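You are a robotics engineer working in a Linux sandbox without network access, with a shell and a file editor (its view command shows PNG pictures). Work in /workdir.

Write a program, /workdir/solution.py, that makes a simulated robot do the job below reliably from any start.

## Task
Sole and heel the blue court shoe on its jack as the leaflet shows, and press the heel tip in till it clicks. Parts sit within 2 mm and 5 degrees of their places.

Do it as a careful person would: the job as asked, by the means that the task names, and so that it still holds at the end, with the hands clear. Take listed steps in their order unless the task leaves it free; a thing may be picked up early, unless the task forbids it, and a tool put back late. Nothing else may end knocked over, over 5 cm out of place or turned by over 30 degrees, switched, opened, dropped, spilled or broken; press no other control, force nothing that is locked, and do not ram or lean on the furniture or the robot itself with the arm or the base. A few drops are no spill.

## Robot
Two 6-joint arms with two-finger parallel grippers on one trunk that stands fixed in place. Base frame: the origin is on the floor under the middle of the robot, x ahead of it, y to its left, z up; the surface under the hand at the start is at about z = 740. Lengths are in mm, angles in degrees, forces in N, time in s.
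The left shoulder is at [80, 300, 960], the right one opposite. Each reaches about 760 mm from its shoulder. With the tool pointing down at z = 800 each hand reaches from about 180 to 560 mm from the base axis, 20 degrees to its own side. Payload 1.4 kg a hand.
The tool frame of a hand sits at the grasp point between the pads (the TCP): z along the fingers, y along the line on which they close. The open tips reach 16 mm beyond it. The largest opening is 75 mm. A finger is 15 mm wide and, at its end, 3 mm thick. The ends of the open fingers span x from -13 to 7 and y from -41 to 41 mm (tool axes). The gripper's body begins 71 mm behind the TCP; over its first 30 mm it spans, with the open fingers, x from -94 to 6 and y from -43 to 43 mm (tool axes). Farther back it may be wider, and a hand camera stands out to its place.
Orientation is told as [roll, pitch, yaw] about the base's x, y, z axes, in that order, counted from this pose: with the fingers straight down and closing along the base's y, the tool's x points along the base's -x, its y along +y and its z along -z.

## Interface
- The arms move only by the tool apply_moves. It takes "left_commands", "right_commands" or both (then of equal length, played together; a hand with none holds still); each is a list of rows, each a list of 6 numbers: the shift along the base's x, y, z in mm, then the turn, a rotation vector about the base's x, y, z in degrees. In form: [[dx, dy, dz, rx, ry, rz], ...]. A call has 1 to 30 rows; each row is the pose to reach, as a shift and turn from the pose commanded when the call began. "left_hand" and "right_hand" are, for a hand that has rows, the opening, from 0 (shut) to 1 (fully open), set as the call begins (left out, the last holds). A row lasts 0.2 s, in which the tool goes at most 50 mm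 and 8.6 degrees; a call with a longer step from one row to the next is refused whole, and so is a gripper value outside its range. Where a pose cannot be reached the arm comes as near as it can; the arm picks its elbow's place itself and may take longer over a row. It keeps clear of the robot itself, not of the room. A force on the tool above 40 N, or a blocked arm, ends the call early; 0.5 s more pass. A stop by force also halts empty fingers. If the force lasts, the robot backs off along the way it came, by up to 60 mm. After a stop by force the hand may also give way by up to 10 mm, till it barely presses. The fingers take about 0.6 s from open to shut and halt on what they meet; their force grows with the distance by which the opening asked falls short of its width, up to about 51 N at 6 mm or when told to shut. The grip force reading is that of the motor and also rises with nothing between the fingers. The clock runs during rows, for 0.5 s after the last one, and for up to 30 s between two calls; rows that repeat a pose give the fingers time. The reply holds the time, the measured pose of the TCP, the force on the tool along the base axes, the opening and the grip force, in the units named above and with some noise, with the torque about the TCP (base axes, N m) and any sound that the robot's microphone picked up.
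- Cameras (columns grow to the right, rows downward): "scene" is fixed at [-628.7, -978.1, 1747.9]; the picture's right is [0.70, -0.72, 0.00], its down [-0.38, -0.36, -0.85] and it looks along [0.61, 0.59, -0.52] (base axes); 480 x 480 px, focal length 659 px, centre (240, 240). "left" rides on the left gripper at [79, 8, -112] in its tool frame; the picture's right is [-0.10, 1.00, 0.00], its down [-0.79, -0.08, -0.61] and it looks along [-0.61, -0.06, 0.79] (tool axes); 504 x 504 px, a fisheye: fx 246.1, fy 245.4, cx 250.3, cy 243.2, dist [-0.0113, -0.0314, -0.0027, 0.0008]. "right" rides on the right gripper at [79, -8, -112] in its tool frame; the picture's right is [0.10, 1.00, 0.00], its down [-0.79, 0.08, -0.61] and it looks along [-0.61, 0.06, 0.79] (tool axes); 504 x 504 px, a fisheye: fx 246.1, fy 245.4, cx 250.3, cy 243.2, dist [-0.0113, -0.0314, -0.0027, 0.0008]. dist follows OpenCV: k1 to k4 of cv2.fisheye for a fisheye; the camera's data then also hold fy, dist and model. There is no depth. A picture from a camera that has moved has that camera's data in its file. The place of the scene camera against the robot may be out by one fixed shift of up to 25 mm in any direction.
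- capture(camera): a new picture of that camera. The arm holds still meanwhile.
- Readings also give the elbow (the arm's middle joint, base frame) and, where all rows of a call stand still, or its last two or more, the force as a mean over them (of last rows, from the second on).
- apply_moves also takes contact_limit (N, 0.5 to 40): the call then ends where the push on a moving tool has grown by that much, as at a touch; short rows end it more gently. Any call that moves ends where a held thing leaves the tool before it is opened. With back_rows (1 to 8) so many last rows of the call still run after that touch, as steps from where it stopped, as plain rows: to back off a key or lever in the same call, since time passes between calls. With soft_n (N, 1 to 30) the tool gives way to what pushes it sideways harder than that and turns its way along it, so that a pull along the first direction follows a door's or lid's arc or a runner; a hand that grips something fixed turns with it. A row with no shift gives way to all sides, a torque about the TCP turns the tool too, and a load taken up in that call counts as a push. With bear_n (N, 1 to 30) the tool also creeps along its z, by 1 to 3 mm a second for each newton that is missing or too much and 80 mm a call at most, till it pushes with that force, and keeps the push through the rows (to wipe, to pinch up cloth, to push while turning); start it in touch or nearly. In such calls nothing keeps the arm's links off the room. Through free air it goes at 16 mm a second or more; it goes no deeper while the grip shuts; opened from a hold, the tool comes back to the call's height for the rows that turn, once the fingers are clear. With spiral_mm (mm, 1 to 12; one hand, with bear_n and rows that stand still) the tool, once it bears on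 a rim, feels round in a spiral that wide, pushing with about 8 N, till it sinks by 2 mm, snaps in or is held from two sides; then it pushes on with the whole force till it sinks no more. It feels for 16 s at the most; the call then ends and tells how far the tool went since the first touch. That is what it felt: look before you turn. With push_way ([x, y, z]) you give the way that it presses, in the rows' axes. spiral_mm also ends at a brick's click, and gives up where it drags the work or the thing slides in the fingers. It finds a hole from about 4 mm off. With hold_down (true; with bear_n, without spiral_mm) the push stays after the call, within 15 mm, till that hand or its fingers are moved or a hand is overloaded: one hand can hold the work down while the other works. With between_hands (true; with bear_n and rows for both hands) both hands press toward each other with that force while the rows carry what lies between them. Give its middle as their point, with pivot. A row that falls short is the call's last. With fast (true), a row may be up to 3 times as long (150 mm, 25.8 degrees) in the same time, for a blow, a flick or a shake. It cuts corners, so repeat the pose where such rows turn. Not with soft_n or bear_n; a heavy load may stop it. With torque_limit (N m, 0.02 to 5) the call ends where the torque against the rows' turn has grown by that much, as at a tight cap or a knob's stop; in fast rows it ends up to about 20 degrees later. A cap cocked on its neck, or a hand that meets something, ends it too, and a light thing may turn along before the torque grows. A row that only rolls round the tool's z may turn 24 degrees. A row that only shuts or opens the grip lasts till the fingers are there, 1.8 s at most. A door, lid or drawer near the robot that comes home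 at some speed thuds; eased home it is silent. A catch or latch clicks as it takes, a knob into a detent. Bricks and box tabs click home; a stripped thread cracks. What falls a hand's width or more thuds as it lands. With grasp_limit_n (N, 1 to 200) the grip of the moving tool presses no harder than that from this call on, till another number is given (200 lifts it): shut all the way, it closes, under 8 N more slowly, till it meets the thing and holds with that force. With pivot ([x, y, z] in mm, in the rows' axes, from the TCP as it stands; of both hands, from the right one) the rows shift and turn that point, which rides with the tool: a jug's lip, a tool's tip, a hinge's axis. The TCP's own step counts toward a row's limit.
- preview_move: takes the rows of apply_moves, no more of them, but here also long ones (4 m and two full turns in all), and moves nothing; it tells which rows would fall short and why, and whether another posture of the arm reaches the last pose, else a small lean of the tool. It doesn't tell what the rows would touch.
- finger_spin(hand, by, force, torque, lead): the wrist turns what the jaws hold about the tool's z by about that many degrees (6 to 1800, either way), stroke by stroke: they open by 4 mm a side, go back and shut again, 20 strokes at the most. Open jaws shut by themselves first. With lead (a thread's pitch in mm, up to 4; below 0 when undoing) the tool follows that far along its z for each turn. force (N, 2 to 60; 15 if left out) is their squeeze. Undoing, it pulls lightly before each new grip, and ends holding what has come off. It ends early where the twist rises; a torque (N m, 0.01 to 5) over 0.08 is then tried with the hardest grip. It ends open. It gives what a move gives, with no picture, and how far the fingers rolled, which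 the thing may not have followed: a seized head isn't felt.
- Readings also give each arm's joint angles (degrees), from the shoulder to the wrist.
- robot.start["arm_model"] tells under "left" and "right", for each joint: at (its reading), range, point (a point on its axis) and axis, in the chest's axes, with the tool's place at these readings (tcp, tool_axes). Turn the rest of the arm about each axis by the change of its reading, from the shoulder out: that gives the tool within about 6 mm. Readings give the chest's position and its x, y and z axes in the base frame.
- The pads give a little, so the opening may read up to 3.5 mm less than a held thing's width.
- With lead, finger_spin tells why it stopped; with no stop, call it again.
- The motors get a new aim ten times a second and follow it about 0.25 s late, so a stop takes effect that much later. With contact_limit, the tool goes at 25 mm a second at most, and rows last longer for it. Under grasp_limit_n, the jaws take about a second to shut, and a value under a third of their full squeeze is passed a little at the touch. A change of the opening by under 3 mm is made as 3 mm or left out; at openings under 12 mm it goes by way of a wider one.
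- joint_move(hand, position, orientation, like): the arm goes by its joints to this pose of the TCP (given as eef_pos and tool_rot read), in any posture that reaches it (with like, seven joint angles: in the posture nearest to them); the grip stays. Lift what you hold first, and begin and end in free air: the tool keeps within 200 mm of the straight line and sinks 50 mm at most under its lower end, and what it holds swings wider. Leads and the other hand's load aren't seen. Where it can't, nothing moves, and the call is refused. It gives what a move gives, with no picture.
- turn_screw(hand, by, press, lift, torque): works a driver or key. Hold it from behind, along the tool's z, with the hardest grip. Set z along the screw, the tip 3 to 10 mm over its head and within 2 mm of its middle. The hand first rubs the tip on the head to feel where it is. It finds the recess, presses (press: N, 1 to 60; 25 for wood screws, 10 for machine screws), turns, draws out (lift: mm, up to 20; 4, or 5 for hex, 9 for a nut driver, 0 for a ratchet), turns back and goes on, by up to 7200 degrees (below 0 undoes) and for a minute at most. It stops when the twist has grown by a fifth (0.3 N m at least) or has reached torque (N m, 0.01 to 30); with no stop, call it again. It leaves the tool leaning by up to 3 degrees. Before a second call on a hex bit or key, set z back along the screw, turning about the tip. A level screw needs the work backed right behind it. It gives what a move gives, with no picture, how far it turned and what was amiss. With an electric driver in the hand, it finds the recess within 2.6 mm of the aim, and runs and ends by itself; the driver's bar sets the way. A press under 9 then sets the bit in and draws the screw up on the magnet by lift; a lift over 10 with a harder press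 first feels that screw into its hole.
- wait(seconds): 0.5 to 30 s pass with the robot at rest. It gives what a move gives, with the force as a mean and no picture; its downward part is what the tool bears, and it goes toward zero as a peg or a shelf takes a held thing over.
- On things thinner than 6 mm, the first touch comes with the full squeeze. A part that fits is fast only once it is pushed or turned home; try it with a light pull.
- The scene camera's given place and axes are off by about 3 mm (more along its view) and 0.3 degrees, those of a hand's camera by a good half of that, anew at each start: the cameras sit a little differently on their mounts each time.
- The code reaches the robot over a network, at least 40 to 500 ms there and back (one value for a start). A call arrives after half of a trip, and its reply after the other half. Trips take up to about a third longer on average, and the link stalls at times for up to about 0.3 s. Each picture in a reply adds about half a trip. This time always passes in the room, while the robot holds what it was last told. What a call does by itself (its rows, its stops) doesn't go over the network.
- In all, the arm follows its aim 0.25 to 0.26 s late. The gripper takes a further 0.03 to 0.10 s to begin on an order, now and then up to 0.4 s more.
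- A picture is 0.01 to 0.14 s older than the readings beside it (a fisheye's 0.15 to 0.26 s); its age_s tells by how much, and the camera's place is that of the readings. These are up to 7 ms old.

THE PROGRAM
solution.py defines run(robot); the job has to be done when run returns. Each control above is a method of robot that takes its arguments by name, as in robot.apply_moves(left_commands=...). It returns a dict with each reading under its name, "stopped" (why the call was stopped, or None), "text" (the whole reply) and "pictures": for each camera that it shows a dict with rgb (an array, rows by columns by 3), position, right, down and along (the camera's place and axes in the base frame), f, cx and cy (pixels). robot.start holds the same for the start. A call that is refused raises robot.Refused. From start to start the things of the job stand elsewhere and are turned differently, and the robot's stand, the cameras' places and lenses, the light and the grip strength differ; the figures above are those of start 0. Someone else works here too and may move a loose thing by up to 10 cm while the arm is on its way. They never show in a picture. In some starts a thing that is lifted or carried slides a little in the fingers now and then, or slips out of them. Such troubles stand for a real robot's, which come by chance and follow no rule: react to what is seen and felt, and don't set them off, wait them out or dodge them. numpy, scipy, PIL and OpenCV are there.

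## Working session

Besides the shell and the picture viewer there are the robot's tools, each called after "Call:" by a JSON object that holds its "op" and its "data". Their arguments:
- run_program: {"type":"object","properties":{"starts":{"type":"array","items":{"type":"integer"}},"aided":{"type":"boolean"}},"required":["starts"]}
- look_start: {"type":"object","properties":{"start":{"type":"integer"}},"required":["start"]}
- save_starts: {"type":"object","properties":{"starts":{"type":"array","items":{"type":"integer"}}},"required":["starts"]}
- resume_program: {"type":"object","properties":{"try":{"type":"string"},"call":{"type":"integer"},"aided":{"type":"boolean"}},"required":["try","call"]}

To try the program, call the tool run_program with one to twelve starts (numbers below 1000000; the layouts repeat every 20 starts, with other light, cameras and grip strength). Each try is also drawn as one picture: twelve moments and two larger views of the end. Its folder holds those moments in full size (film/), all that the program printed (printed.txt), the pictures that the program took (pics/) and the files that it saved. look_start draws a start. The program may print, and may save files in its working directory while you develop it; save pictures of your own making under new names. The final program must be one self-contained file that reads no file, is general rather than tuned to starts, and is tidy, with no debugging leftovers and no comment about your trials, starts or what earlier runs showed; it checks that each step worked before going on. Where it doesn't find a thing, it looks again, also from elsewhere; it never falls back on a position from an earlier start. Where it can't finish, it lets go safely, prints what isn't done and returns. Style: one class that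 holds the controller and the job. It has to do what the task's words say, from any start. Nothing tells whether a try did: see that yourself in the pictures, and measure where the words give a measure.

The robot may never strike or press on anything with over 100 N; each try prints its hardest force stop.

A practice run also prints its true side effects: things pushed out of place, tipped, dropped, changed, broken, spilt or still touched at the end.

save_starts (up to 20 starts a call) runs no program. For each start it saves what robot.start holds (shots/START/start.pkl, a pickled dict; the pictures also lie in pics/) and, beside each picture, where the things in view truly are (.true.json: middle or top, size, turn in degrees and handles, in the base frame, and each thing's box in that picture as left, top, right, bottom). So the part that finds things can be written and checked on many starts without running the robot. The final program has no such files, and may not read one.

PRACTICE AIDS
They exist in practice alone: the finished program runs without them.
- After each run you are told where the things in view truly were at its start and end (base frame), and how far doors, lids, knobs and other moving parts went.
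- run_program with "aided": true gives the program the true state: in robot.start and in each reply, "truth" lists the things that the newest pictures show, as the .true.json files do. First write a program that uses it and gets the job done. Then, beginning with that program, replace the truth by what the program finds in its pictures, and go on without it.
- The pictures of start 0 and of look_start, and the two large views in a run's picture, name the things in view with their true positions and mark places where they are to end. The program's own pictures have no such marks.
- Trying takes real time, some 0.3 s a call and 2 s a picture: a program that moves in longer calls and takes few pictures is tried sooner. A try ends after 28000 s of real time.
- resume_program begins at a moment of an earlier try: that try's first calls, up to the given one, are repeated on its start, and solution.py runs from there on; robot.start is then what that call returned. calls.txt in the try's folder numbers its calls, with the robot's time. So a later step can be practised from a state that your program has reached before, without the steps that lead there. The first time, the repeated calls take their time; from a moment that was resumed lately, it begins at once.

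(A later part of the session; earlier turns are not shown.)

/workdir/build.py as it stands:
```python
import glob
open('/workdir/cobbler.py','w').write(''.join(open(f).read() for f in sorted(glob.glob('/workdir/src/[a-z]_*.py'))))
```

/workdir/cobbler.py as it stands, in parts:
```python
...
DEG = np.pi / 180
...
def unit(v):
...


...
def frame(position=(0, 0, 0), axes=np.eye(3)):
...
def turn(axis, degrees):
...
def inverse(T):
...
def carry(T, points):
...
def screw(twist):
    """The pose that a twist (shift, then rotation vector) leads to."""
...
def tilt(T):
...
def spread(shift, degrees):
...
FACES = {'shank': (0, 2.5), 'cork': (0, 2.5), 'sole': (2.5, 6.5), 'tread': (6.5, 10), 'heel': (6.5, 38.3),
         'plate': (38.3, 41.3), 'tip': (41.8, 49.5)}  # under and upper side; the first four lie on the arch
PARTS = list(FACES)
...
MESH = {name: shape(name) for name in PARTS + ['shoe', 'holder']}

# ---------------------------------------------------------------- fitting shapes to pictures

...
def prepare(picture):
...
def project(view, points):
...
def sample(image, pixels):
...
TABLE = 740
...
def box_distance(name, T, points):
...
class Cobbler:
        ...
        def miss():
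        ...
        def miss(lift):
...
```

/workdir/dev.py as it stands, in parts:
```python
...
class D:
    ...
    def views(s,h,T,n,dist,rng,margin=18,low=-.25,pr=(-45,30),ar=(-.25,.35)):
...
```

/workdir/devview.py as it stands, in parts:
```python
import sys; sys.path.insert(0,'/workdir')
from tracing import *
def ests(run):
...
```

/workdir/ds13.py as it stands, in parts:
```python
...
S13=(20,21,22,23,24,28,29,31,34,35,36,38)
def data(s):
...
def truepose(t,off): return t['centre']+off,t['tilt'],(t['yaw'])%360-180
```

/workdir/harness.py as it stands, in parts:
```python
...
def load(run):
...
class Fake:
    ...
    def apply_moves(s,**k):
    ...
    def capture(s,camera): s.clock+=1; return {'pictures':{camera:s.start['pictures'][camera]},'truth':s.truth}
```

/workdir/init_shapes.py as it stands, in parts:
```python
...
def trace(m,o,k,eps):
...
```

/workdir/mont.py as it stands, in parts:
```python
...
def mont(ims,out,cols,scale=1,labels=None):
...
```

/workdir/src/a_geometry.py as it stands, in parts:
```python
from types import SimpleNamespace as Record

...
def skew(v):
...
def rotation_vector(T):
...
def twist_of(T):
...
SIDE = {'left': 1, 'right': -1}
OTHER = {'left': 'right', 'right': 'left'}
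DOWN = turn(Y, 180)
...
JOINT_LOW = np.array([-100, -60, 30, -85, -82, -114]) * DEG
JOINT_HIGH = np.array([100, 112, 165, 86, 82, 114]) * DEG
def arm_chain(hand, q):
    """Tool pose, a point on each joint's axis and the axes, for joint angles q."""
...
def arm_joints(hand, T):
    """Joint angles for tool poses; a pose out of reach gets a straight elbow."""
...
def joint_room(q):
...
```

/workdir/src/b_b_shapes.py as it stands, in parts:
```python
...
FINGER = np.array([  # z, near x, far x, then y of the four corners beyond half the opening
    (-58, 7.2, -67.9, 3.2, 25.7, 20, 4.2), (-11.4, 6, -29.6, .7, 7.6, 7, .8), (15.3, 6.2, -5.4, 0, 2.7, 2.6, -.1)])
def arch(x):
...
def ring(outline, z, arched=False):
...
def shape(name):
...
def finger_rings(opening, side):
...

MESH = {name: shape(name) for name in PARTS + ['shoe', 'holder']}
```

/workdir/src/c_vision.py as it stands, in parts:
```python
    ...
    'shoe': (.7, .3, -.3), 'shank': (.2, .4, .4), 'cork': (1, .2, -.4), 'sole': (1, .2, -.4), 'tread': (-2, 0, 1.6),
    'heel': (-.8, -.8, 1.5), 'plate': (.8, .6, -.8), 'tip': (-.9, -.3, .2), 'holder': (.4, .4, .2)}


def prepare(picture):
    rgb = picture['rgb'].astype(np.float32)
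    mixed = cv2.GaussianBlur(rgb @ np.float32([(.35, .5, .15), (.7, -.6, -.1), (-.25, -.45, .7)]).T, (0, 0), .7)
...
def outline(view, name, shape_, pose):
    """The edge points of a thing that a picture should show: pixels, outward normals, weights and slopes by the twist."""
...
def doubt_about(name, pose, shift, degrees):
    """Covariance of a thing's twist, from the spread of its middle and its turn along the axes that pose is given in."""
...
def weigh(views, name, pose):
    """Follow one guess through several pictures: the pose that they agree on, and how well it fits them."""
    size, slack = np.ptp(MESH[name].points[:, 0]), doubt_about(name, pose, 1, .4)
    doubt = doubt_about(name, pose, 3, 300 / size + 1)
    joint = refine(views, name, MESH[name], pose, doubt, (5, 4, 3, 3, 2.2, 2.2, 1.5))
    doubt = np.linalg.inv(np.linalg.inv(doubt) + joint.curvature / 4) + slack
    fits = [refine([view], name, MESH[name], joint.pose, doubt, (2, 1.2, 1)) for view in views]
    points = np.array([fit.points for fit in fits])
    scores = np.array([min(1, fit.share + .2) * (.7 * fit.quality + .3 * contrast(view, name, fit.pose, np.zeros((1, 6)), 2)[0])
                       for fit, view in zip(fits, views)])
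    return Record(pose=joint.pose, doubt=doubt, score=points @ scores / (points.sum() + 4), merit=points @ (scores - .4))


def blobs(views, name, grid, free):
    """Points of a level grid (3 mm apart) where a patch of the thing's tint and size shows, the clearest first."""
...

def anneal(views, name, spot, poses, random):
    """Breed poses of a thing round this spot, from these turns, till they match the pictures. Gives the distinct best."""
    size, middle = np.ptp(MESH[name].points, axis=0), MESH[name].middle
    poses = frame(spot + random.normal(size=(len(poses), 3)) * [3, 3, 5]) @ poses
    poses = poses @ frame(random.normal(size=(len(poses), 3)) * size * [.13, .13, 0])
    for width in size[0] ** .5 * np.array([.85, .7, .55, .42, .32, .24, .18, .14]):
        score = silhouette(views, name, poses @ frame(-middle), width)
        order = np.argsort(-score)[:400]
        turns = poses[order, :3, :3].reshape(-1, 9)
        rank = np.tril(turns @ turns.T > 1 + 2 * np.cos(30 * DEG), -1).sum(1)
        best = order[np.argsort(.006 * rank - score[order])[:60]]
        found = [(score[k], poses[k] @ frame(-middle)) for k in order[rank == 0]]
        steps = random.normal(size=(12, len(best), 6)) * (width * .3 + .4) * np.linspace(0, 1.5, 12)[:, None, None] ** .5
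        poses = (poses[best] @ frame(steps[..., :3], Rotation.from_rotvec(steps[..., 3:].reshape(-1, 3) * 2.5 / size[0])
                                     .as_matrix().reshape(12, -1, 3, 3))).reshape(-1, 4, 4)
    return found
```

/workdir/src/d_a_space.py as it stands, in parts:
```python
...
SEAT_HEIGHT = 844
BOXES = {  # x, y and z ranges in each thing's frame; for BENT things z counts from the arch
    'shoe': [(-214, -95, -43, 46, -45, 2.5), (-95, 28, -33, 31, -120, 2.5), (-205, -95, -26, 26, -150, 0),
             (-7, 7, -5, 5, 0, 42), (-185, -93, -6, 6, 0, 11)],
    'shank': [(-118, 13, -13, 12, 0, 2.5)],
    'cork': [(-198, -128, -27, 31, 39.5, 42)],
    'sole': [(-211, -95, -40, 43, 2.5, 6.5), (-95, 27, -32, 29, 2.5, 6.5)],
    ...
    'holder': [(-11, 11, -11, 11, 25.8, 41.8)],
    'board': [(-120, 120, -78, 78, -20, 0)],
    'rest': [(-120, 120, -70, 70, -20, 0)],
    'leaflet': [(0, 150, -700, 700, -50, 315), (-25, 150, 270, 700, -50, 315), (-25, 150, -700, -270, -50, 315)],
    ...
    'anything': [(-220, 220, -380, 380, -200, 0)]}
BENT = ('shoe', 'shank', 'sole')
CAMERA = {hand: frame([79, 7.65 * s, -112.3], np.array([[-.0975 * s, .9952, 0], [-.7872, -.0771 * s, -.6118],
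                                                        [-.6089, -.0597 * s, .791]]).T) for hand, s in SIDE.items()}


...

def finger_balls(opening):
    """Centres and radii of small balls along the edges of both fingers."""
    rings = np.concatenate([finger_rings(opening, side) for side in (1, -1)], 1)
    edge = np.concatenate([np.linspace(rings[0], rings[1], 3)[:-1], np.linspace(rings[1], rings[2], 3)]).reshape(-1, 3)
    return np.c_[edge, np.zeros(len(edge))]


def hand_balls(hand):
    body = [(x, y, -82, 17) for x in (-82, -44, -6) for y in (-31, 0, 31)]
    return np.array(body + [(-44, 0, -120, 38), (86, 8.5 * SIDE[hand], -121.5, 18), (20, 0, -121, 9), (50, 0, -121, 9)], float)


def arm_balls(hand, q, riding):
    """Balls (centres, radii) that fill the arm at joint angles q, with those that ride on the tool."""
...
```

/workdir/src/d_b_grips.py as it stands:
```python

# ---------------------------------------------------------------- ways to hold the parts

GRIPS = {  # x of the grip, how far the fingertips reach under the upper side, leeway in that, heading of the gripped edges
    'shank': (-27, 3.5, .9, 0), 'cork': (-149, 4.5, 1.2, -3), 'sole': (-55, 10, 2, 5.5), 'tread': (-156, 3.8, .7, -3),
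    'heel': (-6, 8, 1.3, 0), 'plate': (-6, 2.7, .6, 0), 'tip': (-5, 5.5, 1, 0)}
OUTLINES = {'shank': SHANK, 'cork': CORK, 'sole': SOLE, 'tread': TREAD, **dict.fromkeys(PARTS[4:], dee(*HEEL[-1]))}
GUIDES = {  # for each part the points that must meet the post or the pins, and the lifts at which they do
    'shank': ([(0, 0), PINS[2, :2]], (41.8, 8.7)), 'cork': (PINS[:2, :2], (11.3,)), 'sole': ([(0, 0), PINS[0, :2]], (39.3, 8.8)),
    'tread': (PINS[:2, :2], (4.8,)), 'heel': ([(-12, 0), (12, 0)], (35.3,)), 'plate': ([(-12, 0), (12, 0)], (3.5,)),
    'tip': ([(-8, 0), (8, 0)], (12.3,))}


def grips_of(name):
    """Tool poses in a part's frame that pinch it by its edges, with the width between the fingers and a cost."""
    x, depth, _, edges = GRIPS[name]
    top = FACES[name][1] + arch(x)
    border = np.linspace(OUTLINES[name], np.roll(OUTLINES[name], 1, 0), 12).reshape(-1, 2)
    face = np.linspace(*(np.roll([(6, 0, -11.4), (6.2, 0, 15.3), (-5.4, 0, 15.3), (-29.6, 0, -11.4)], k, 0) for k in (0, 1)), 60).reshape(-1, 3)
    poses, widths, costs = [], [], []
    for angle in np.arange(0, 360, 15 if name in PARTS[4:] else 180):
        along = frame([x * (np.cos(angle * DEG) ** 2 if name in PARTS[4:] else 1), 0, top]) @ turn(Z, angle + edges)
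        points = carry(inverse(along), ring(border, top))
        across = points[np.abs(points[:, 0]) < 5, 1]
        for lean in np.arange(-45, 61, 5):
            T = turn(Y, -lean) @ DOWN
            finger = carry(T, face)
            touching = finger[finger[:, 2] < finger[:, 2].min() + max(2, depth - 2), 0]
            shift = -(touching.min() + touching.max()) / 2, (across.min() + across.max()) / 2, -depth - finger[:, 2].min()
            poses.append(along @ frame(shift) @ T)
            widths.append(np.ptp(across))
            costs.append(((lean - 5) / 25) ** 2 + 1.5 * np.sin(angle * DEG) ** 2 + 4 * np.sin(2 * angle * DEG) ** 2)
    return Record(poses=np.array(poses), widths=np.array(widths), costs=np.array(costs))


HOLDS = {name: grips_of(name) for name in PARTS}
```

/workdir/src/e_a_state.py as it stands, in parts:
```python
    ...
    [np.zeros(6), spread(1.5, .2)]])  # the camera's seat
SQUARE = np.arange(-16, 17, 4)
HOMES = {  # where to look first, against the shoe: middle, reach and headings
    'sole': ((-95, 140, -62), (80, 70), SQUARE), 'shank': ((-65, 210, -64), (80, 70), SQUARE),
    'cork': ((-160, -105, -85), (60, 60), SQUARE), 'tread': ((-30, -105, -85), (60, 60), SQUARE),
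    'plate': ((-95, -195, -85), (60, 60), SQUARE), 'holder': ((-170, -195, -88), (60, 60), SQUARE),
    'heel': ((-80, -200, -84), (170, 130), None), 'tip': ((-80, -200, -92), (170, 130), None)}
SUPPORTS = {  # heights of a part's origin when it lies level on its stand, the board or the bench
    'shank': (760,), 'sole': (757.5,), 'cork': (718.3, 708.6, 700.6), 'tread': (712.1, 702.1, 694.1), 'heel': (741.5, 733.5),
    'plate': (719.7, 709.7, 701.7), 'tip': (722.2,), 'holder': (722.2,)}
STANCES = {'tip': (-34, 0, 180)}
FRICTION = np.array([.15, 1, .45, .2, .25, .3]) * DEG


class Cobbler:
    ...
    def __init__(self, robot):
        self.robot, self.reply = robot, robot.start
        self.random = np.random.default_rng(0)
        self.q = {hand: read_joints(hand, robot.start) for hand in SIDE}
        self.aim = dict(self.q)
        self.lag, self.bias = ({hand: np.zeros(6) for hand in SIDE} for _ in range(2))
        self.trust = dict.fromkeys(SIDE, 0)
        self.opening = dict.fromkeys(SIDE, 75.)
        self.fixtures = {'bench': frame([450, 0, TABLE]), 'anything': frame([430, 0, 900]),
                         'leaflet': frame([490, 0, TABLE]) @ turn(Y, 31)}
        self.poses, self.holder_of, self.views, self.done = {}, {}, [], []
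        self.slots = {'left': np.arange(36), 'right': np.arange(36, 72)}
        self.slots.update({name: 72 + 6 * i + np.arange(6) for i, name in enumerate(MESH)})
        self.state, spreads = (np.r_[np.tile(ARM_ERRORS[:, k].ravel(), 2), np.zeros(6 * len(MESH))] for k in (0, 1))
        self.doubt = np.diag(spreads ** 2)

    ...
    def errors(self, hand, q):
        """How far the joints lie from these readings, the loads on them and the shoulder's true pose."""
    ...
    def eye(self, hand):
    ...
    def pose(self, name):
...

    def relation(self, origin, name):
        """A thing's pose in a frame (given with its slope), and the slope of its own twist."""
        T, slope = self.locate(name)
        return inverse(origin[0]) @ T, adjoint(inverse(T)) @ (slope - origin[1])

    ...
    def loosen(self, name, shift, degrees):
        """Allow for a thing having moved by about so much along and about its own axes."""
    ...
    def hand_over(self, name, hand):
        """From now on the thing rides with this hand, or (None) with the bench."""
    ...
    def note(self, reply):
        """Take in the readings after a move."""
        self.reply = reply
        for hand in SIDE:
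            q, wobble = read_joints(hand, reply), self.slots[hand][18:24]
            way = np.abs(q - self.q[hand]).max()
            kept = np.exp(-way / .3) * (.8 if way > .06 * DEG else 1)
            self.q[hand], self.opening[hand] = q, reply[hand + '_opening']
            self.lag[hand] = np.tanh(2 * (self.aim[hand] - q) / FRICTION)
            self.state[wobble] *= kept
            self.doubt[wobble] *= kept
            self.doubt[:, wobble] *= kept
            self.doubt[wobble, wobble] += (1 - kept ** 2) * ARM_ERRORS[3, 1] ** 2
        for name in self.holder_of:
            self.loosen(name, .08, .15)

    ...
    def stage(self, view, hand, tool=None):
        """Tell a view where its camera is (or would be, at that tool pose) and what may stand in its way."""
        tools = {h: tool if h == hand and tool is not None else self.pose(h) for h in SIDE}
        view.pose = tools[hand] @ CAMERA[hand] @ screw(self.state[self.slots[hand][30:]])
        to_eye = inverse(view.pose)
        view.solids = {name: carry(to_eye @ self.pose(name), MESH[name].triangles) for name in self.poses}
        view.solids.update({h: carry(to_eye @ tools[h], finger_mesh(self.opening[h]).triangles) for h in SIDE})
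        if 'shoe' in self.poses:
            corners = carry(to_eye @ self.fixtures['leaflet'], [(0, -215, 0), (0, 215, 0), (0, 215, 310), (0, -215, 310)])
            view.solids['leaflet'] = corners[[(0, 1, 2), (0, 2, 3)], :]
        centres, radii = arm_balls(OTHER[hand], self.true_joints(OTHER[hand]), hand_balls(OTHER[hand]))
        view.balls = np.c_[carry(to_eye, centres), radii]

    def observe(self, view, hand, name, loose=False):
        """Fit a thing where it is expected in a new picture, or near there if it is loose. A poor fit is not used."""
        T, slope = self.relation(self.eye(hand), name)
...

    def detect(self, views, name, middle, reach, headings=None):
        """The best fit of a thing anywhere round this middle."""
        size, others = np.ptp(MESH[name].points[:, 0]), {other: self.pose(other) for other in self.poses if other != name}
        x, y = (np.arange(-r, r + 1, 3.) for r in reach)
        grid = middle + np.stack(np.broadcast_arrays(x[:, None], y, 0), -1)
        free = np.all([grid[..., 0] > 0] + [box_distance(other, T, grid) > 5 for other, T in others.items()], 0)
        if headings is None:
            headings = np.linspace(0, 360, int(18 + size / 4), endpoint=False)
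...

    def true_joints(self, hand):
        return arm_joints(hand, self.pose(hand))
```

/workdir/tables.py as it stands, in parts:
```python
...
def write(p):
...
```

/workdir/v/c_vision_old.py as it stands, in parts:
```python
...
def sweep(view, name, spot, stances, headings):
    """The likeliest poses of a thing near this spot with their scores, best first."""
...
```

```bash
cd /workdir && cat > /tmp/ortho.py <<'E'
import sys; sys.path.insert(0,'/workdir')
from devview import *
run='012_start17'; E=ests(run); L=load(run); ims=[]
def ortho(n,z,y0,y1):
    e=E[n]; p=L[n][2]['pictures'][e[1]]; v=prepare(p); S=e[3]['shoe']
    x,y=np.meshgrid(np.arange(60,-240,-.6),np.arange(y1,y0,-.6),indexing='ij'); G=carry(S,np.stack([x,y,0*x+z-844],-1))
    im=sample((255*(p['rgb']/255.)**.6).astype(np.uint8),project(v,carry(inverse(e[2]),G)))
    for a in range(50,-240,-50): cv2.putText(im,str(a),(0,int((60-a)/.6)+4),0,.4,(255,255,0),1); im[int((60-a)/.6),30::6]=255
    for b in range(int(y1//50*50),y0,-50): cv2.putText(im,str(b),(int((y1-b)/.6)-10,10),0,.4,(255,255,0),1); im[12::6,int((y1-b)/.6)]=255
    return im
def best(target,lo):
    return min((n for n in E if n>lo),key=lambda n:np.linalg.norm((E[n][2][:3,3]-carry(E[n][3]['shoe'],target))[:2])+200*(1-unit(carry(E[n][3]['shoe'],target)-E[n][2][:3,3])@E[n][2][:3,2]))
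a=best([-90,-130,-90],262); b=best([-90,160,-90],150); print(a,b)
mont([ortho(a,758,-260,-50),ortho(b,760,50,260)],'v/a.png',2)
E
python3 /tmp/ortho.py
```

```text
264 275
```

View /workdir/v/a.png

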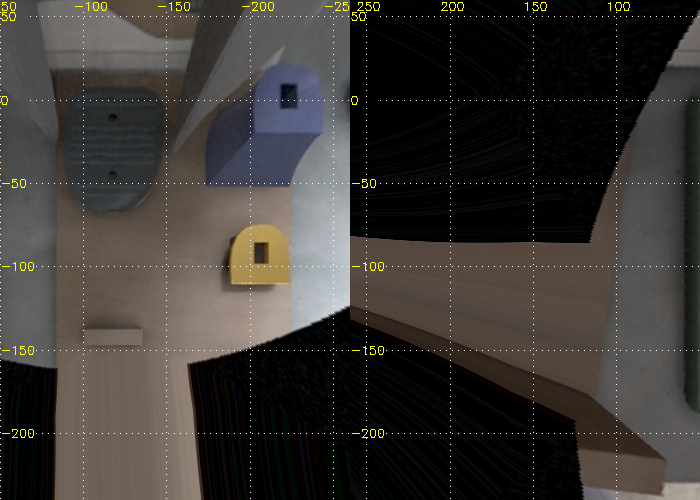

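```bash
cd /workdir
python3 - <<'E'
import re
p='src/c_vision.py'; s=open(p).read()
s=s.replace('''    'heel': (-.8, -.8, 1.5), 'plate': (.8, .6, -.8), 'tip': (-.9, -.3, .2), 'holder': (.4, .4, .2)}
''','''    'heel': (-.8, -.8, 1.5), 'plate': (.8, .6, -.8), 'tip': (-.9, -.3, .2), 'holder': (.4, .4, .2)}
STANCES = {  # pitch angles at which a part can lie
    'shank': (0, -22, 165), 'cork': (0, 180), 'sole': (0, -12, 166), 'tread': (0, 180), 'heel': (0, 180, -105),
    'plate': (0,), 'tip': (0, -34, 180)}
''')
s=s.replace("return Record(pose=joint.pose, doubt=doubt, score=points @ scores / (points.sum() + 4), merit=points @ (scores - .4))",
"return Record(pose=joint.pose, doubt=doubt, score=points @ scores / (points.sum() + 4), points=points.sum(), views=views)")
s=s.replace('''def anneal(''','''def trial_turns(name, square, random, count=4000):
    """Turns that a thing may have: about square to the robot, or else any in which it can lie or lean."""
    if square:
        return turn(Z, random.normal(size=count // 2) * 10)
    shaken = random.normal(size=(count, 3)) * np.where(np.arange(count) % 2, 4, 90 if name in ('heel', 'tip') else 12)[:, None]
    return (turn(Z, random.uniform(0, 360, count)) @ turn(Y, random.choice(STANCES[name], count))
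            @ frame(axes=Rotation.from_rotvec(shaken * DEG).as_matrix()))


def look_alikes(name):
    """Turns of a part about its own middle that leave its outline much the same."""
    x, y, _ = MESH[name].middle
    centre = frame([x, y, MESH[name].middle[2] if name != 'tip' else np.mean(FACES[name])])
    turns = [turn(Z, a) @ turn(X, b) for b in (0, 180)[:len(STANCES[name])] for a in range(0, 360, 90 if name in PARTS[4:] else 180)]
    return centre @ np.array(turns[1:]) @ inverse(centre)


def anneal(''')
open(p,'w').write(s)
p='src/e_a_state.py'; s=open(p).read()
a=s.index('    def detect('); b=s.index('    def true_joints')
s=s[:a]+'''    def judge(self, views, name, pose):
        """Fit a guess to the pictures, and mark it down as far as it sinks into the bench or another thing."""
        fit = weigh(views, name, pose)
        points = carry(fit.pose, MESH[name].points)
        sunk = -min([points[:, 2].min() - TABLE] + [box_distance(other, self.pose(other), points).min() + 2
                                                    for other in self.poses if other != name])
        fit.score -= .02 * max(0, sunk - 3)
        fit.rank = (fit.score - .35) * fit.points ** .4
        return fit

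    def identify(self, name, spots, square=False, hints=()):
        """The best fit of a thing near one of these spots, each given with the pictures that show it best."""
        guesses = [(score - .02 * k, pose, views[:4]) for spot, views in spots for k, (score, pose) in
                   enumerate(anneal(views[:3], name, spot, trial_turns(name, square, self.random), self.random)[:4])]
        guesses = sorted(guesses, key=lambda guess: -guess[0])[:3 if square else 6]
        fits = [self.judge(views, name, pose) for _, pose, views in guesses] + [self.judge(spots[0][1], name, T) for T in hints]
        best = max(fits, key=lambda fit: fit.rank, default=None)
        if best and not square:
            for changes in (look_alikes(name), [screw(spread(1, 6) * self.random.normal(size=6)) for _ in range(3)]):
                best = max([best] + [self.judge(best.views, name, best.pose @ T) for T in changes], key=lambda fit: fit.rank)
        return best

    def detect(self, views, name, middle, reach, square=False):
        """The best fit of a thing anywhere round this middle, on the bench or on the shoe."""
        x, y = (np.arange(-r, r + 1, 3.) for r in reach)
        grid = middle + np.stack(np.broadcast_arrays(x[:, None], y, 0), -1)
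        free = np.all([grid[..., 0] > 0] + [box_distance(other, self.pose(other), grid) > 5 for other in self.poses if other != name], 0)
        return self.identify(name, blobs(views, name, grid, free), square)

'''+s[b:]
s=s.replace("STANCES = {'tip': (-34, 0, 180)}\n","")
open(p,'w').write(s)
E
python3 build.py; cat > /tmp/t4.py <<'E'
import sys; sys.path.insert(0,'/workdir')
from ds13 import *
ims=[]; name=sys.argv[1]
for s in S13:
    c,T,off,V=data(s); c.random=np.random.default_rng(int(sys.argv[2])); p,tl,yaw=truepose(T[name],off); t=time.process_time()
    c.poses.pop(name,None)
    for vs in V.values():
        for v in vs: v.solids.pop(name,None)
    def d(f): return 'none' if f is None else '%.2f/%d d%s t%.0f h%.0f'%(f.score,f.points,(carry(f.pose,MESH[name].middle)-p).round().astype(int),tilt(f.pose),np.arctan2(f.pose[1,0],f.pose[0,0])/DEG)
    f=c.detect(V[''],name,carry(c.pose('shoe'),HOMES[name][0]),HOMES[name][1]); t1=time.process_time()-t
    g=c.identify(name,[(carry(f.pose,MESH[name].middle),V[name][:2][::-1]+f.views[:2])],hints=[f.pose])
    print(s,'true',tl,yaw,'|',d(f),'|',d(g),'%.1f %.1f'%(t1,time.process_time()-t))
E
python3 /tmp/t4.py tip 0 & python3 /tmp/t4.py heel 0 > /tmp/heel.txt; wait; cat /tmp/heel.txt
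```

```text
20 true 180 25.0 | 0.84/99 d[ 1 -1  0] t178 h25 | 0.79/253 d[2 0 1] t178 h25 2.4 3.8
21 true 59 133.0 | 0.79/156 d[-1  1 -1] t57 h134 | 0.76/265 d[-1  1 -1] t58 h133 2.5 4.1
22 true 44 -102.0 | 0.68/116 d[ 0 -1 -1] t43 h-103 | 0.72/260 d[ 0 -1 -1] t43 h-102 2.4 3.9
23 true 35 -28.0 | 0.67/254 d[ 3  1 -1] t36 h-27 | 0.67/278 d[ 3  1 -1] t36 h-26 2.8 4.6
24 true 34 72.0 | 0.72/159 d[ 1  1 -1] t33 h73 | 0.73/237 d[-1  1  1] t33 h72 2.8 4.5
28 true 180 -174.0 | 0.82/150 d[-4  1  0] t179 h-175 | 0.80/265 d[-3  1  1] t178 h-175 2.4 3.9
29 true 36 -172.0 | 0.55/235 d[-1  5  5] t158 h-174 | 0.68/259 d[-1  0 -1] t37 h-173 2.7 4.3
31 true 26 -161.0 | 0.69/202 d[-2  0 -1] t26 h-161 | 0.68/277 d[-1  1  1] t27 h-162 2.6 4.3
34 true 12 -59.0 | 0.76/196 d[ 0  1 -3] t6 h-59 | 0.71/241 d[0 1 0] t13 h-59 2.6 4.0
35 true 34 -81.0 | 0.88/183 d[-5 -2  0] t36 h-82 | 0.87/293 d[-5 -2  1] t35 h-82 2.5 4.0
36 true 34 -176.0 | 0.79/196 d[ 0  1 -1] t34 h-176 | 0.72/231 d[0 1 0] t34 h-176 2.5 4.1
38 true 34 89.0 | 0.48/171 d[-6 -4  4] t161 h-161 | 0.74/267 d[1 1 0] t34 h89 2.5 4.2Traceback (most recent call last):
  File "/tmp/t4.py", line 11, in <module>
    g=c.identify(name,[(carry(f.pose,MESH[name].middle),V[name][:2][::-1]+f.views[:2])],hints=[f.pose])
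                                                        ~^^^^^^
KeyError: 'heel'
```

```bash
cd /workdir && grep -n "way\|view(" runs/013_start20/solution.py | head; python3 - <<'E'
p='src/d_a_space.py'; s=open(p).read()
s=s.replace("""    'board': [(-120, 120, -78, 78, -20, 0)],
    'rest': [(-120, 120, -70, 70, -20, 0)],""","""    'board': [(-115, 115, -75, 75, -20, 0), (-96, -42, 24, 60, 0, 10), (39, 93, 24, 60, 0, 10), (-14, 16, -56, -34, 0, 10)],
    'rest': [(-120, 120, -70, 70, -20, 0), (-110, -5, -70, 70, 0, 30)],""")
s=s.replace("BENT = ('shoe', 'shank', 'sole')\n","BENT = ('shoe', 'shank', 'sole')\nFLOORS = ('bench', 'board', 'rest')\nREACH = 16.1  # of the fingertips beyond the TCP\n")
a=s.index('def finger_balls'); b=s.index('def hand_balls')
s=s[:a]+'''def finger_points(opening, count=3):
    """Points along the edges of both fingers, for one opening or many."""
    rings = np.concatenate([finger_rings(0, side) for side in (1, -1)], 1)
    rings[2, :, 2] = REACH
    edges = np.r_[np.linspace(rings[0], rings[1], count)[:-1], np.linspace(rings[1], rings[2], count)]
    return (edges + np.multiply.outer(opening, np.repeat([Y, -Y], 4, 0) / 2)[..., None, :, :]).reshape(np.shape(opening) + (-1, 3))


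def finger_distance(points, opening):
    """About how far points in the tool's frame lie from its fingers."""
    x, y, z = np.moveaxis(points, -1, 0)
    far, thick = (np.interp(z, FINGER[:, 0], FINGER[:, k]) for k in (2, 4))
    return np.max([z - REACH, x - 7, (far - x) * .75, opening / 2 - np.abs(y), np.abs(y) - opening / 2 - thick], 0)


'''+s[b:]
s+='''

def ball_distance(points, centres, radii):
    squares = (points ** 2).sum(-1)[..., None] - 2 * points @ centres.T + (centres ** 2).sum(-1)
    return (np.sqrt(np.maximum(squares, 0)) - radii).min(-1)


def arm_gap(first, second):
    """The distance between two arms, each given by its balls."""
    return (ball_distance(first[0], *second) - first[1]).min(-1)
'''
open(p,'w').write(s)
open('src/d_b_grips.py','w').write('''

# ---------------------------------------------------------------- ways to hold the parts

ROUND = ((-7, 0, 0), (0, 90, 2))
GRIPS = {  # how far the fingertips reach past the near face and the leeway in that; x, heading and cost of edges to grip
    'shank': (4.5, 1.5, ((-25, 0, 0), (-55, 6.5, 1), (-70, 2.5, 1))), 'cork': (5, 1.6, ((-149, -3, 0), (-172, -4, 8))),
    'sole': (6.3, 1.7, ((-66, 2.5, 0), (-52, 6, 0), (-20, 0, 4))), 'tread': (3.7, 1, ((-154, -3, 0), (-177, -5, 8))),
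    'heel': (9, 2.5, ROUND), 'plate': (3.4, .8, ROUND), 'tip': (5.5, 1.3, ROUND)}
GUIDES = {  # the points of a part that must meet the post or the pins, and the lifts at which they do
    'shank': ([(0, 0), PINS[2, :2]], (41.8, 8.7)), 'cork': (PINS[:2, :2], (11.3,)),
    'sole': ([(0, 0), PINS[0, :2]], (39.3, 8.8)), 'tread': (PINS[:2, :2], (4.8,)), 'heel': ([(-12, 0), (12, 0)], (35.3,)),
    'plate': ([(-12, 0), (12, 0)], (3.5,)), 'tip': ([(-8, 0), (8, 0)], (12.3,))}


def grips_of(name):
    """Tool poses in a part's frame that pinch it by its edges, with the width between the fingers and a cost."""
    depth, _, places = GRIPS[name]
    corners = np.array([(6, 0, -11.4), (6.2, 0, REACH), (-5.4, 0, REACH), (-29.6, 0, -11.4)])
    face, grips = np.linspace(corners[:-1], corners[1:], 60).reshape(-1, 3), []
    for (x, edges, cost), under, flip, lean in product(places, (0, 1), (0, 180), range(-45, 91, 5)):
        slope = np.arctan2(arch(x - 1) - arch(x + 1), 2) / DEG
        site = frame([x, 0, FACES[name][1 - under] + arch(x)]) @ turn(Y, slope) @ turn(Z, edges + flip) @ turn(X, 180 * under)
        finger = carry(turn(Y, -lean) @ DOWN, face)
        touching = finger[finger[:, 2] < finger[:, 2].min() + 2.5, 0]
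        T = site @ frame([-(touching.min() + touching.max()) / 2, 0, -depth - finger[:, 2].min()]) @ turn(Y, -lean) @ DOWN
        u, v, w = carry(inverse(T), MESH[name].points).T
        across = v[(w < REACH) & (u < 6.2) & (u > -5.4 - .88 * (REACH - w))]
        if np.ptp(across) < 64:
            grips.append((T @ frame(Y * (across.min() + across.max()) / 2), np.ptp(across), cost + ((lean - 5) / 25) ** 2))
    return Record(**dict(zip(('poses', 'widths', 'costs'), map(np.array, zip(*grips)))))


def rise(T):
    """The steepest way up in the plane of the fingers."""
    return unit(Z - T[..., 2, 1, None] * T[..., :3, 1])


def guide_points(name):
    points = ring(np.array(GUIDES[name][0], float), FACES[name][0] - TIP_PIN[1] * (name == 'tip'))
    return points + np.outer(arch(points[:, 0]), Z)


HOLDS = {name: grips_of(name) for name in PARTS}
''')
p='src/a_geometry.py'; s=open(p).read()
s=s.replace("from types import","from itertools import product\nfrom types import",1)
open(p,'w').write(s)

p='src/e_a_state.py'; s=open(p).read()
a=s.index('SQUARE = '); b=s.index('SUPPORTS = ')
s=s[:a]+'''HOMES = {  # where to look first, against the shoe: middle and reach, and whether the thing lies about square
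    'sole': ((-95, 140, -62), (80, 70), True), 'shank': ((-65, 210, -64), (80, 70), True),
    'cork': ((-160, -105, -85), (60, 60), True), 'tread': ((-30, -105, -85), (60, 60), True),
    'plate': ((-95, -195, -85), (60, 60), True), 'holder': ((-170, -195, -88), (60, 60), True),
    'heel': ((-80, -200, -84), (170, 130), False), 'tip': ((-80, -200, -92), (170, 130), False)}
'''+s[b:]
s=s.replace("FRICTION = np.array([.15, 1, .45, .2, .25, .3]) * DEG\n","""FRICTION = np.array([.15, 1, .45, .2, .25, .3]) * DEG  # how far a joint's aim must lead it to start it
DRAG = np.array([.15, .65, .45, .2, .25, .3]) * DEG  # and how far it stops short
STIFFNESS = np.array([80, 80, 80, 10, 10, 10]) * 1000
""")
s=s.replace("""        self.poses, self.holder_of, self.views, self.done = {}, {}, [], []
""","""        self.poses, self.holder_of, self.homes, self.views, self.done = {}, {}, {}, [], []
        self.lens, self.width, self.clicked = prepare(robot.start['pictures']['left']), 0, False
""")
s=s.replace("""        self.reply = reply
        for hand""","""        self.reply = reply
        self.clicked |= 'click' in reply['text']
        for hand""")
s=s.replace("""        centres, radii = arm_balls(OTHER[hand], self.true_joints(OTHER[hand]), hand_balls(OTHER[hand]))
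""","""        centres, radii = arm_balls(OTHER[hand], self.true_joints(OTHER[hand]), hand_balls(OTHER[hand]))
""")
s=s.replace("""    def relation(self""","""    def middle(self, name):
        return carry(self.pose(name), MESH[name].middle)

    def relation(self""")
s=s.replace("""        free = np.all([grid[..., 0] > 0] + [box_distance(other, self.pose(other), grid) > 5 for other in self.poses if other != name], 0)
""","""        if 'shoe' in self.poses:
            along, across, _ = carry(inverse(self.pose('shoe')), grid.reshape(-1, 3)).T.reshape(3, len(x), -1)
            over = (np.abs(across) < 42) & (np.abs(along + 92) < 122)
            grid[over, 2] = SEAT_HEIGHT + 16 + arch(along[over])
        free = grid[..., 0] > 0
        for other in set(self.poses) - {name, 'shoe', *self.done}:
            free &= box_distance(other, self.pose(other), grid) > 5
""")
open(p,'w').write(s)
E
cat > src/e_b_motion.py <<'E'

    # ------------------------------------------------------------ keeping clear

    def obstacles(self):
        return {**self.fixtures, **{name: T for name, T in self.poses.items() if name not in self.holder_of}}

    def distance(self, points, names):
        return np.min([box_distance(name, T, points) for name, T in self.obstacles().items() if name in names], 0)

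    def riding(self, hand):
        """Balls that ride on the tool: gripper, camera, fingers and what is held."""
        held = [carry(self.poses[name], MESH[name].points[::12]) for name, holder in self.holder_of.items() if holder == hand]
        points = np.vstack([finger_points(self.opening[hand])] + held)
        return np.vstack([hand_balls(hand), np.c_[points, np.zeros(len(points))]])

    def arm(self, hand, T=None):
        """The balls that fill an arm as it stands, or as it would stand at a tool pose."""
        return arm_balls(hand, arm_joints(hand, self.pose(hand) if T is None else T), self.riding(hand))

    def free_space(self, centres, radii):
        """The least distance between an arm's balls and the things or the trunk."""
        trunk = np.where(radii < 40, centres[..., 0] - 125, np.inf)
        return (np.minimum(trunk, self.distance(centres, BOXES)) - radii).min(-1)

    def clearance(self, hand, q):
        """The least distance between the arm and anything else, for each row of true joint angles."""
        balls = arm_balls(hand, q, self.riding(hand))
        return np.minimum(self.free_space(*balls), arm_gap(balls, self.arm(OTHER[hand])) - 8)

    def room(self, hand, q):
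        """Degrees left to the nearest joint limit, for true joint angles."""
        return np.minimum(joint_room(q) + 1, joint_room(q + self.q[hand] - self.true_joints(hand)))

    def route(self, hand, goal):
        """Corners of a path in true joint angles that keeps clear of everything, or None."""
        ends = np.array([self.true_joints(hand), goal])
        tight = self.clearance(hand, ends) - 3

        def free(a, b):
            path = np.linspace(a, b, 22)
            need = (tight + 35 * np.linalg.norm(path[..., None, :] - ends, axis=-1)).min(-1)
            return (self.clearance(hand, path) > np.minimum(need, 22)).all(0)

        def length(*corners):
            return sum(np.linalg.norm(b - a, axis=-1) for a, b in zip(corners, corners[1:]))

        if free(*ends):
            return [goal]
        lifted = arm_joints(hand, frame(np.outer([40, 80, 130], Z))[:, None] @ arm_chain(hand, ends)[0]).reshape(-1, 6)
        for scatter in (.15, .3, .45, .6):
            via = ends[0] + (goal - ends[0]) * self.random.uniform(0, 1, (300, 1))
            via = np.r_[lifted, via + scatter * (self.random.normal(size=(300, 6)) * [.6, 1, 1, 1, 1, 1] - [0, 1, 0, 0, 0, 0])]
            via = via[(self.room(hand, via) > 2) & (self.clearance(hand, via) > 25)]
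            via = via[np.argsort(length(ends[0], via, goal))[:45]]
            if len(via):
                first, last = (free(end + 0 * via, via) for end in ends)
                if (first & last).any():
                    return [via[first & last][0], goal]
                for a, b in sorted(product(via[first], via[last]), key=lambda ab: length(ends[0], *ab, goal))[:40]:
                    if free(a, b):
                        return [a, b, goal]
        return None

    # ------------------------------------------------------------ moving

    def readings_for(self, hand, T):
        """The joint readings at which the tool truly has this pose."""
        error, _, base = self.errors(hand, arm_joints(hand, T))
        return arm_joints(hand, inverse(base) @ T) - error

    def send(self, hand, aims, opening=None):
        """Command the arm through these joint angles, with more rows where a step is too long. Tells whether all ran."""
        corners, aims = [self.aim[hand]] + list(np.clip(aims, JOINT_LOW - DEG, JOINT_HIGH + DEG)), []
        for a, b in zip(corners, corners[1:]):
            T = arm_chain(hand, np.linspace(a, b, 9))[0]
            steps = max(np.linalg.norm(np.diff(T[:, :3, 3], axis=0), axis=1).max() / 40,
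                        np.linalg.norm(rotation_vector(T[1:] @ inverse(T[:-1])), axis=1).max() / 7.5)
            aims += list(np.linspace(a, b, int(8 * steps) + 2)[1:])
        fingers = {} if opening is None else {hand + '_hand': float(np.clip(opening / 75, 0, 1))}
        for i in range(0, len(aims), 30):
            before, T = arm_chain(hand, self.aim[hand])[0], arm_chain(hand, np.array(aims[i:i + 30]))[0]
            rows = np.c_[T[:, :3, 3] - before[:3, 3], rotation_vector(T @ inverse(before))].tolist()
            reply = self.robot.apply_moves(**{hand + '_commands': rows}, **fingers)
            self.aim[hand] = aims[i:i + 30][-1]
            self.note(reply)
            if reply['stopped']:
                self.aim[hand], self.trust[hand] = self.q[hand], 0
                break
        self.check_grip()
        return not reply['stopped']

    def check_grip(self):
        for name, hand in list(self.holder_of.items()):
            if self.opening[hand] < self.width - 7:
                self.hand_over(name, None)
                raise RuntimeError('the %s has left the fingers' % name)

    def set_fingers(self, hand, opening):
        self.send(hand, [self.aim[hand]] * 2, opening)

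    def try_travel(self, hand, goal, opening=None):
        """Go to a tool pose by a free way. Tells whether there was one."""
        corners = self.route(hand, arm_joints(hand, goal))
        if corners is None:
            return False
        self.bias[hand], self.trust[hand] = np.zeros(6), 0
        if not self.send(hand, np.repeat([self.readings_for(hand, arm_chain(hand, q)[0]) for q in corners], 2, 0), opening):
            raise RuntimeError('the %s arm was stopped on its way' % hand)
        return True

    def travel(self, hand, goal, opening=None):
        if not self.try_travel(hand, goal, opening):
            raise RuntimeError('the %s hand finds no free way' % hand)

    def park(self, hand):
        goal = frame([340, 300 * SIDE[hand], 970]) @ turn(Y, -20) @ DOWN
        if np.linalg.norm(self.pose(hand)[:3, 3] - goal[:3, 3]) > 30:
            self.try_travel(hand, goal, None if hand in self.holder_of.values() else 75)

    def slide(self, hand, goal, step=6):
        """Go straight to a nearby pose, with each joint's aim ahead of it by what its friction takes."""
        start = self.pose(hand)
        twist = twist_of(inverse(start) @ goal)
        shares = np.linspace(0, 1, int(np.linalg.norm(twist[:3]) / step) + 2)[1:-1]
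        path = [self.readings_for(hand, T) for T in [start @ screw(twist * share) for share in shares] + [goal]]
        lead = DRAG * np.clip((path[-1] - self.q[hand]) / (.15 * DEG), -1, 1) + self.bias[hand] * (goal[2, 3] < start[2, 3])
        self.send(hand, [q + lead for q in path + path[-1:]])

    def back_off(self, hand, way):
        self.slide(hand, frame(way) @ self.pose(hand), 8)

    def glide(self, hand, goal, way=Z):
        """Hop back and come in on a pose so that every joint arrives moving, and learn by how much it misses."""
        q, top = (self.readings_for(hand, frame(way * lift) @ goal) for lift in (0, 8))
        side = np.where(np.abs(top - q) > .25 * DEG, np.sign(top - q), -1)
        top = q + side * np.maximum(np.abs(top - q), .25 * DEG)
        aims = [top + side * FRICTION * 1.2] * 2 + [q + (top - q) * share - side * DRAG for share in (.8, .6, .4, .2, 0, 0, 0)]
        if self.send(hand, np.array(aims) + self.bias[hand]):
            self.trust[hand] += 1
            self.bias[hand] = np.clip(self.bias[hand] + (q - self.q[hand]) / min(self.trust[hand] + .5, 3.5), -2 * DEG, 2 * DEG)

    def settle(self, hand, goal, miss, way=Z):
        """Glide to the pose that goal() gives till miss() is under 1, asking a little less each time."""
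        for k in range(10):
            self.glide(hand, goal(), way)
            if miss() < 1 + .06 * k:
                break

    # ------------------------------------------------------------ looking

    def look(self, hand, loose=None):
        """Take a picture and update all that is near. Tells whether the loose thing, which may have moved, was seen."""
        view, seen = prepare(self.robot.capture(camera=hand)['pictures'][hand]), False
        self.stage(view, hand)
        for name in sorted(self.poses, key=lambda name: (name == loose, name != 'shoe', -len(MESH[name].points))):
            if name == loose or np.linalg.norm(self.middle(name) - view.pose[:3, 3]) < 320:
                self.loosen(name, .03, .02)
                seen = self.observe(view, hand, name, name == loose).good and name == loose
        self.views = self.views[-5:] + [view]
        return seen

    def inspect(self, name, hands=SIDE):
        """Look at a part with the cameras that are near it; one of them has to see it."""
        near = [hand for hand in hands if np.linalg.norm(self.pose(hand)[:3, 3] - self.middle(name)) < 230]
        if not any([self.look(hand, name) for hand in near]):
            raise RuntimeError('the %s is not seen where it was' % name)

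    def viewpoints(self, hand, target, way, distance, count=1):
        """Tool poses from which the hand's camera sees the target along about this way, the best first."""
        n, draw = 10000, self.random.uniform
        T = turn(Z, draw(-120, 120, n)) @ turn(Y, draw(-70, 35, n)) @ turn(X, draw(-35, 35, n)) @ DOWN
        up, aside, far = draw(-.05, .6, n), draw(-.4, .4, n), distance * draw(.8, 1.9, n)
        ray = (T[:, :3, :3] @ unit(np.c_[-np.tan(up), aside, np.ones(n)])[..., None])[..., 0]
        T[:, :3, 3] = target - ray * far[:, None] - carry(T, CAMERA[hand][:3, 3])
        q = arm_joints(hand, T)
        cost = ((np.arccos(np.clip(ray @ unit(np.asarray(way, float)), -1, 1)) / (14 * DEG)) ** 2 + (5 * np.log(far / distance)) ** 2
                + ((up - .22) / .3) ** 2 + (aside / .3) ** 2 + np.abs(q - self.q[hand]).sum(1) * .5)
        order, good = np.argsort(cost), []
        order = order[self.room(hand, q[order]) > 3]
        for batch in np.array_split(order, len(order) // 150 + 1):
            sight = target - ray[batch, None] * np.linspace(40, far[batch] - 20, 8).T[..., None]
            free = (ball_distance(sight, *self.arm(OTHER[hand])) > 5) & (self.distance(sight, ('shoe', 'leaflet')) > 2)
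            good += list(T[batch[free.all(1) & (self.clearance(hand, q[batch]) > 24)]]) if len(batch) else []
            if len(good) >= count:
                break
        return good[:count]

    def view(self, hand, target, way, distance):
        """Look at a point from about this way. Tells whether the hand could get there."""
        reached = any(self.try_travel(hand, T, 75) for T in self.viewpoints(hand, np.asarray(target, float), way, distance, 3))
        if reached:
            self.look(hand)
        return reached

    def information(self, hand, T, name):
        """What a picture from this tool pose would tell about a thing's twist."""
        self.stage(self.lens, hand, T)
        edge = outline(self.lens, name, MESH[name], self.pose(name))
        A = (edge.normals[:, None] @ edge.slope)[:, 0]
        return A.T @ (A * edge.weight[:, None])

    def watch(self, name, base, sweep):
        """Bring the free hand's camera to where it best sees a held part meet its base, clear of the other's sweep."""
        holder = self.holder_of[name]
        hand, things = OTHER[holder], (name, base)
        known = [self.information(holder, self.pose(holder), thing) + np.linalg.inv(doubt_about(thing, np.eye(4), 1, 1))
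                 for thing in things]
        poses = [T for ahead, down in ((0, .4), (.5, .5), (0, 1), (.7, 1.2), (-.4, .7), (1, .3))
                 for T in self.viewpoints(hand, self.middle(name), [ahead, -SIDE[hand], -down], 130 + size_of(name) / 4, 2)
                 if all(arm_gap(self.arm(hand, T), self.arm(holder, pose)) > 18 for pose in sweep)]
        slopes = np.vstack([np.c_[np.eye(3), -skew(p)] for p in guide_points(name)])
        poses.sort(key=lambda T: sum(np.trace(slopes @ np.linalg.solve(before + self.information(hand, T, thing), slopes.T))
                                     for before, thing in zip(known, things)))
        return any(self.try_travel(hand, T, 75) for T in poses[:4])
E
python3 - <<'E'
import re
for p in ('src/c_vision.py','src/e_a_state.py'):
    s=open(p).read(); s=s.replace("np.ptp(MESH[name].points[:, 0])","size_of(name)"); open(p,'w').write(s)
p='src/b_b_shapes.py'; s=open(p).read()
s=s.replace("MESH = {name","def size_of(name):\n    return np.ptp(MESH[name].points[:, 0])\n\n\nMESH = {name"); open(p,'w').write(s)
E
```

```text
16:            for way in ((.1,0,-1),(.9,0,-1),(0,-.9,-1),(0,.9,-1),(-.7,0,-1))[:5 if name=='tip' else 3]:
17:                c.view('right',p,way,125)
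```

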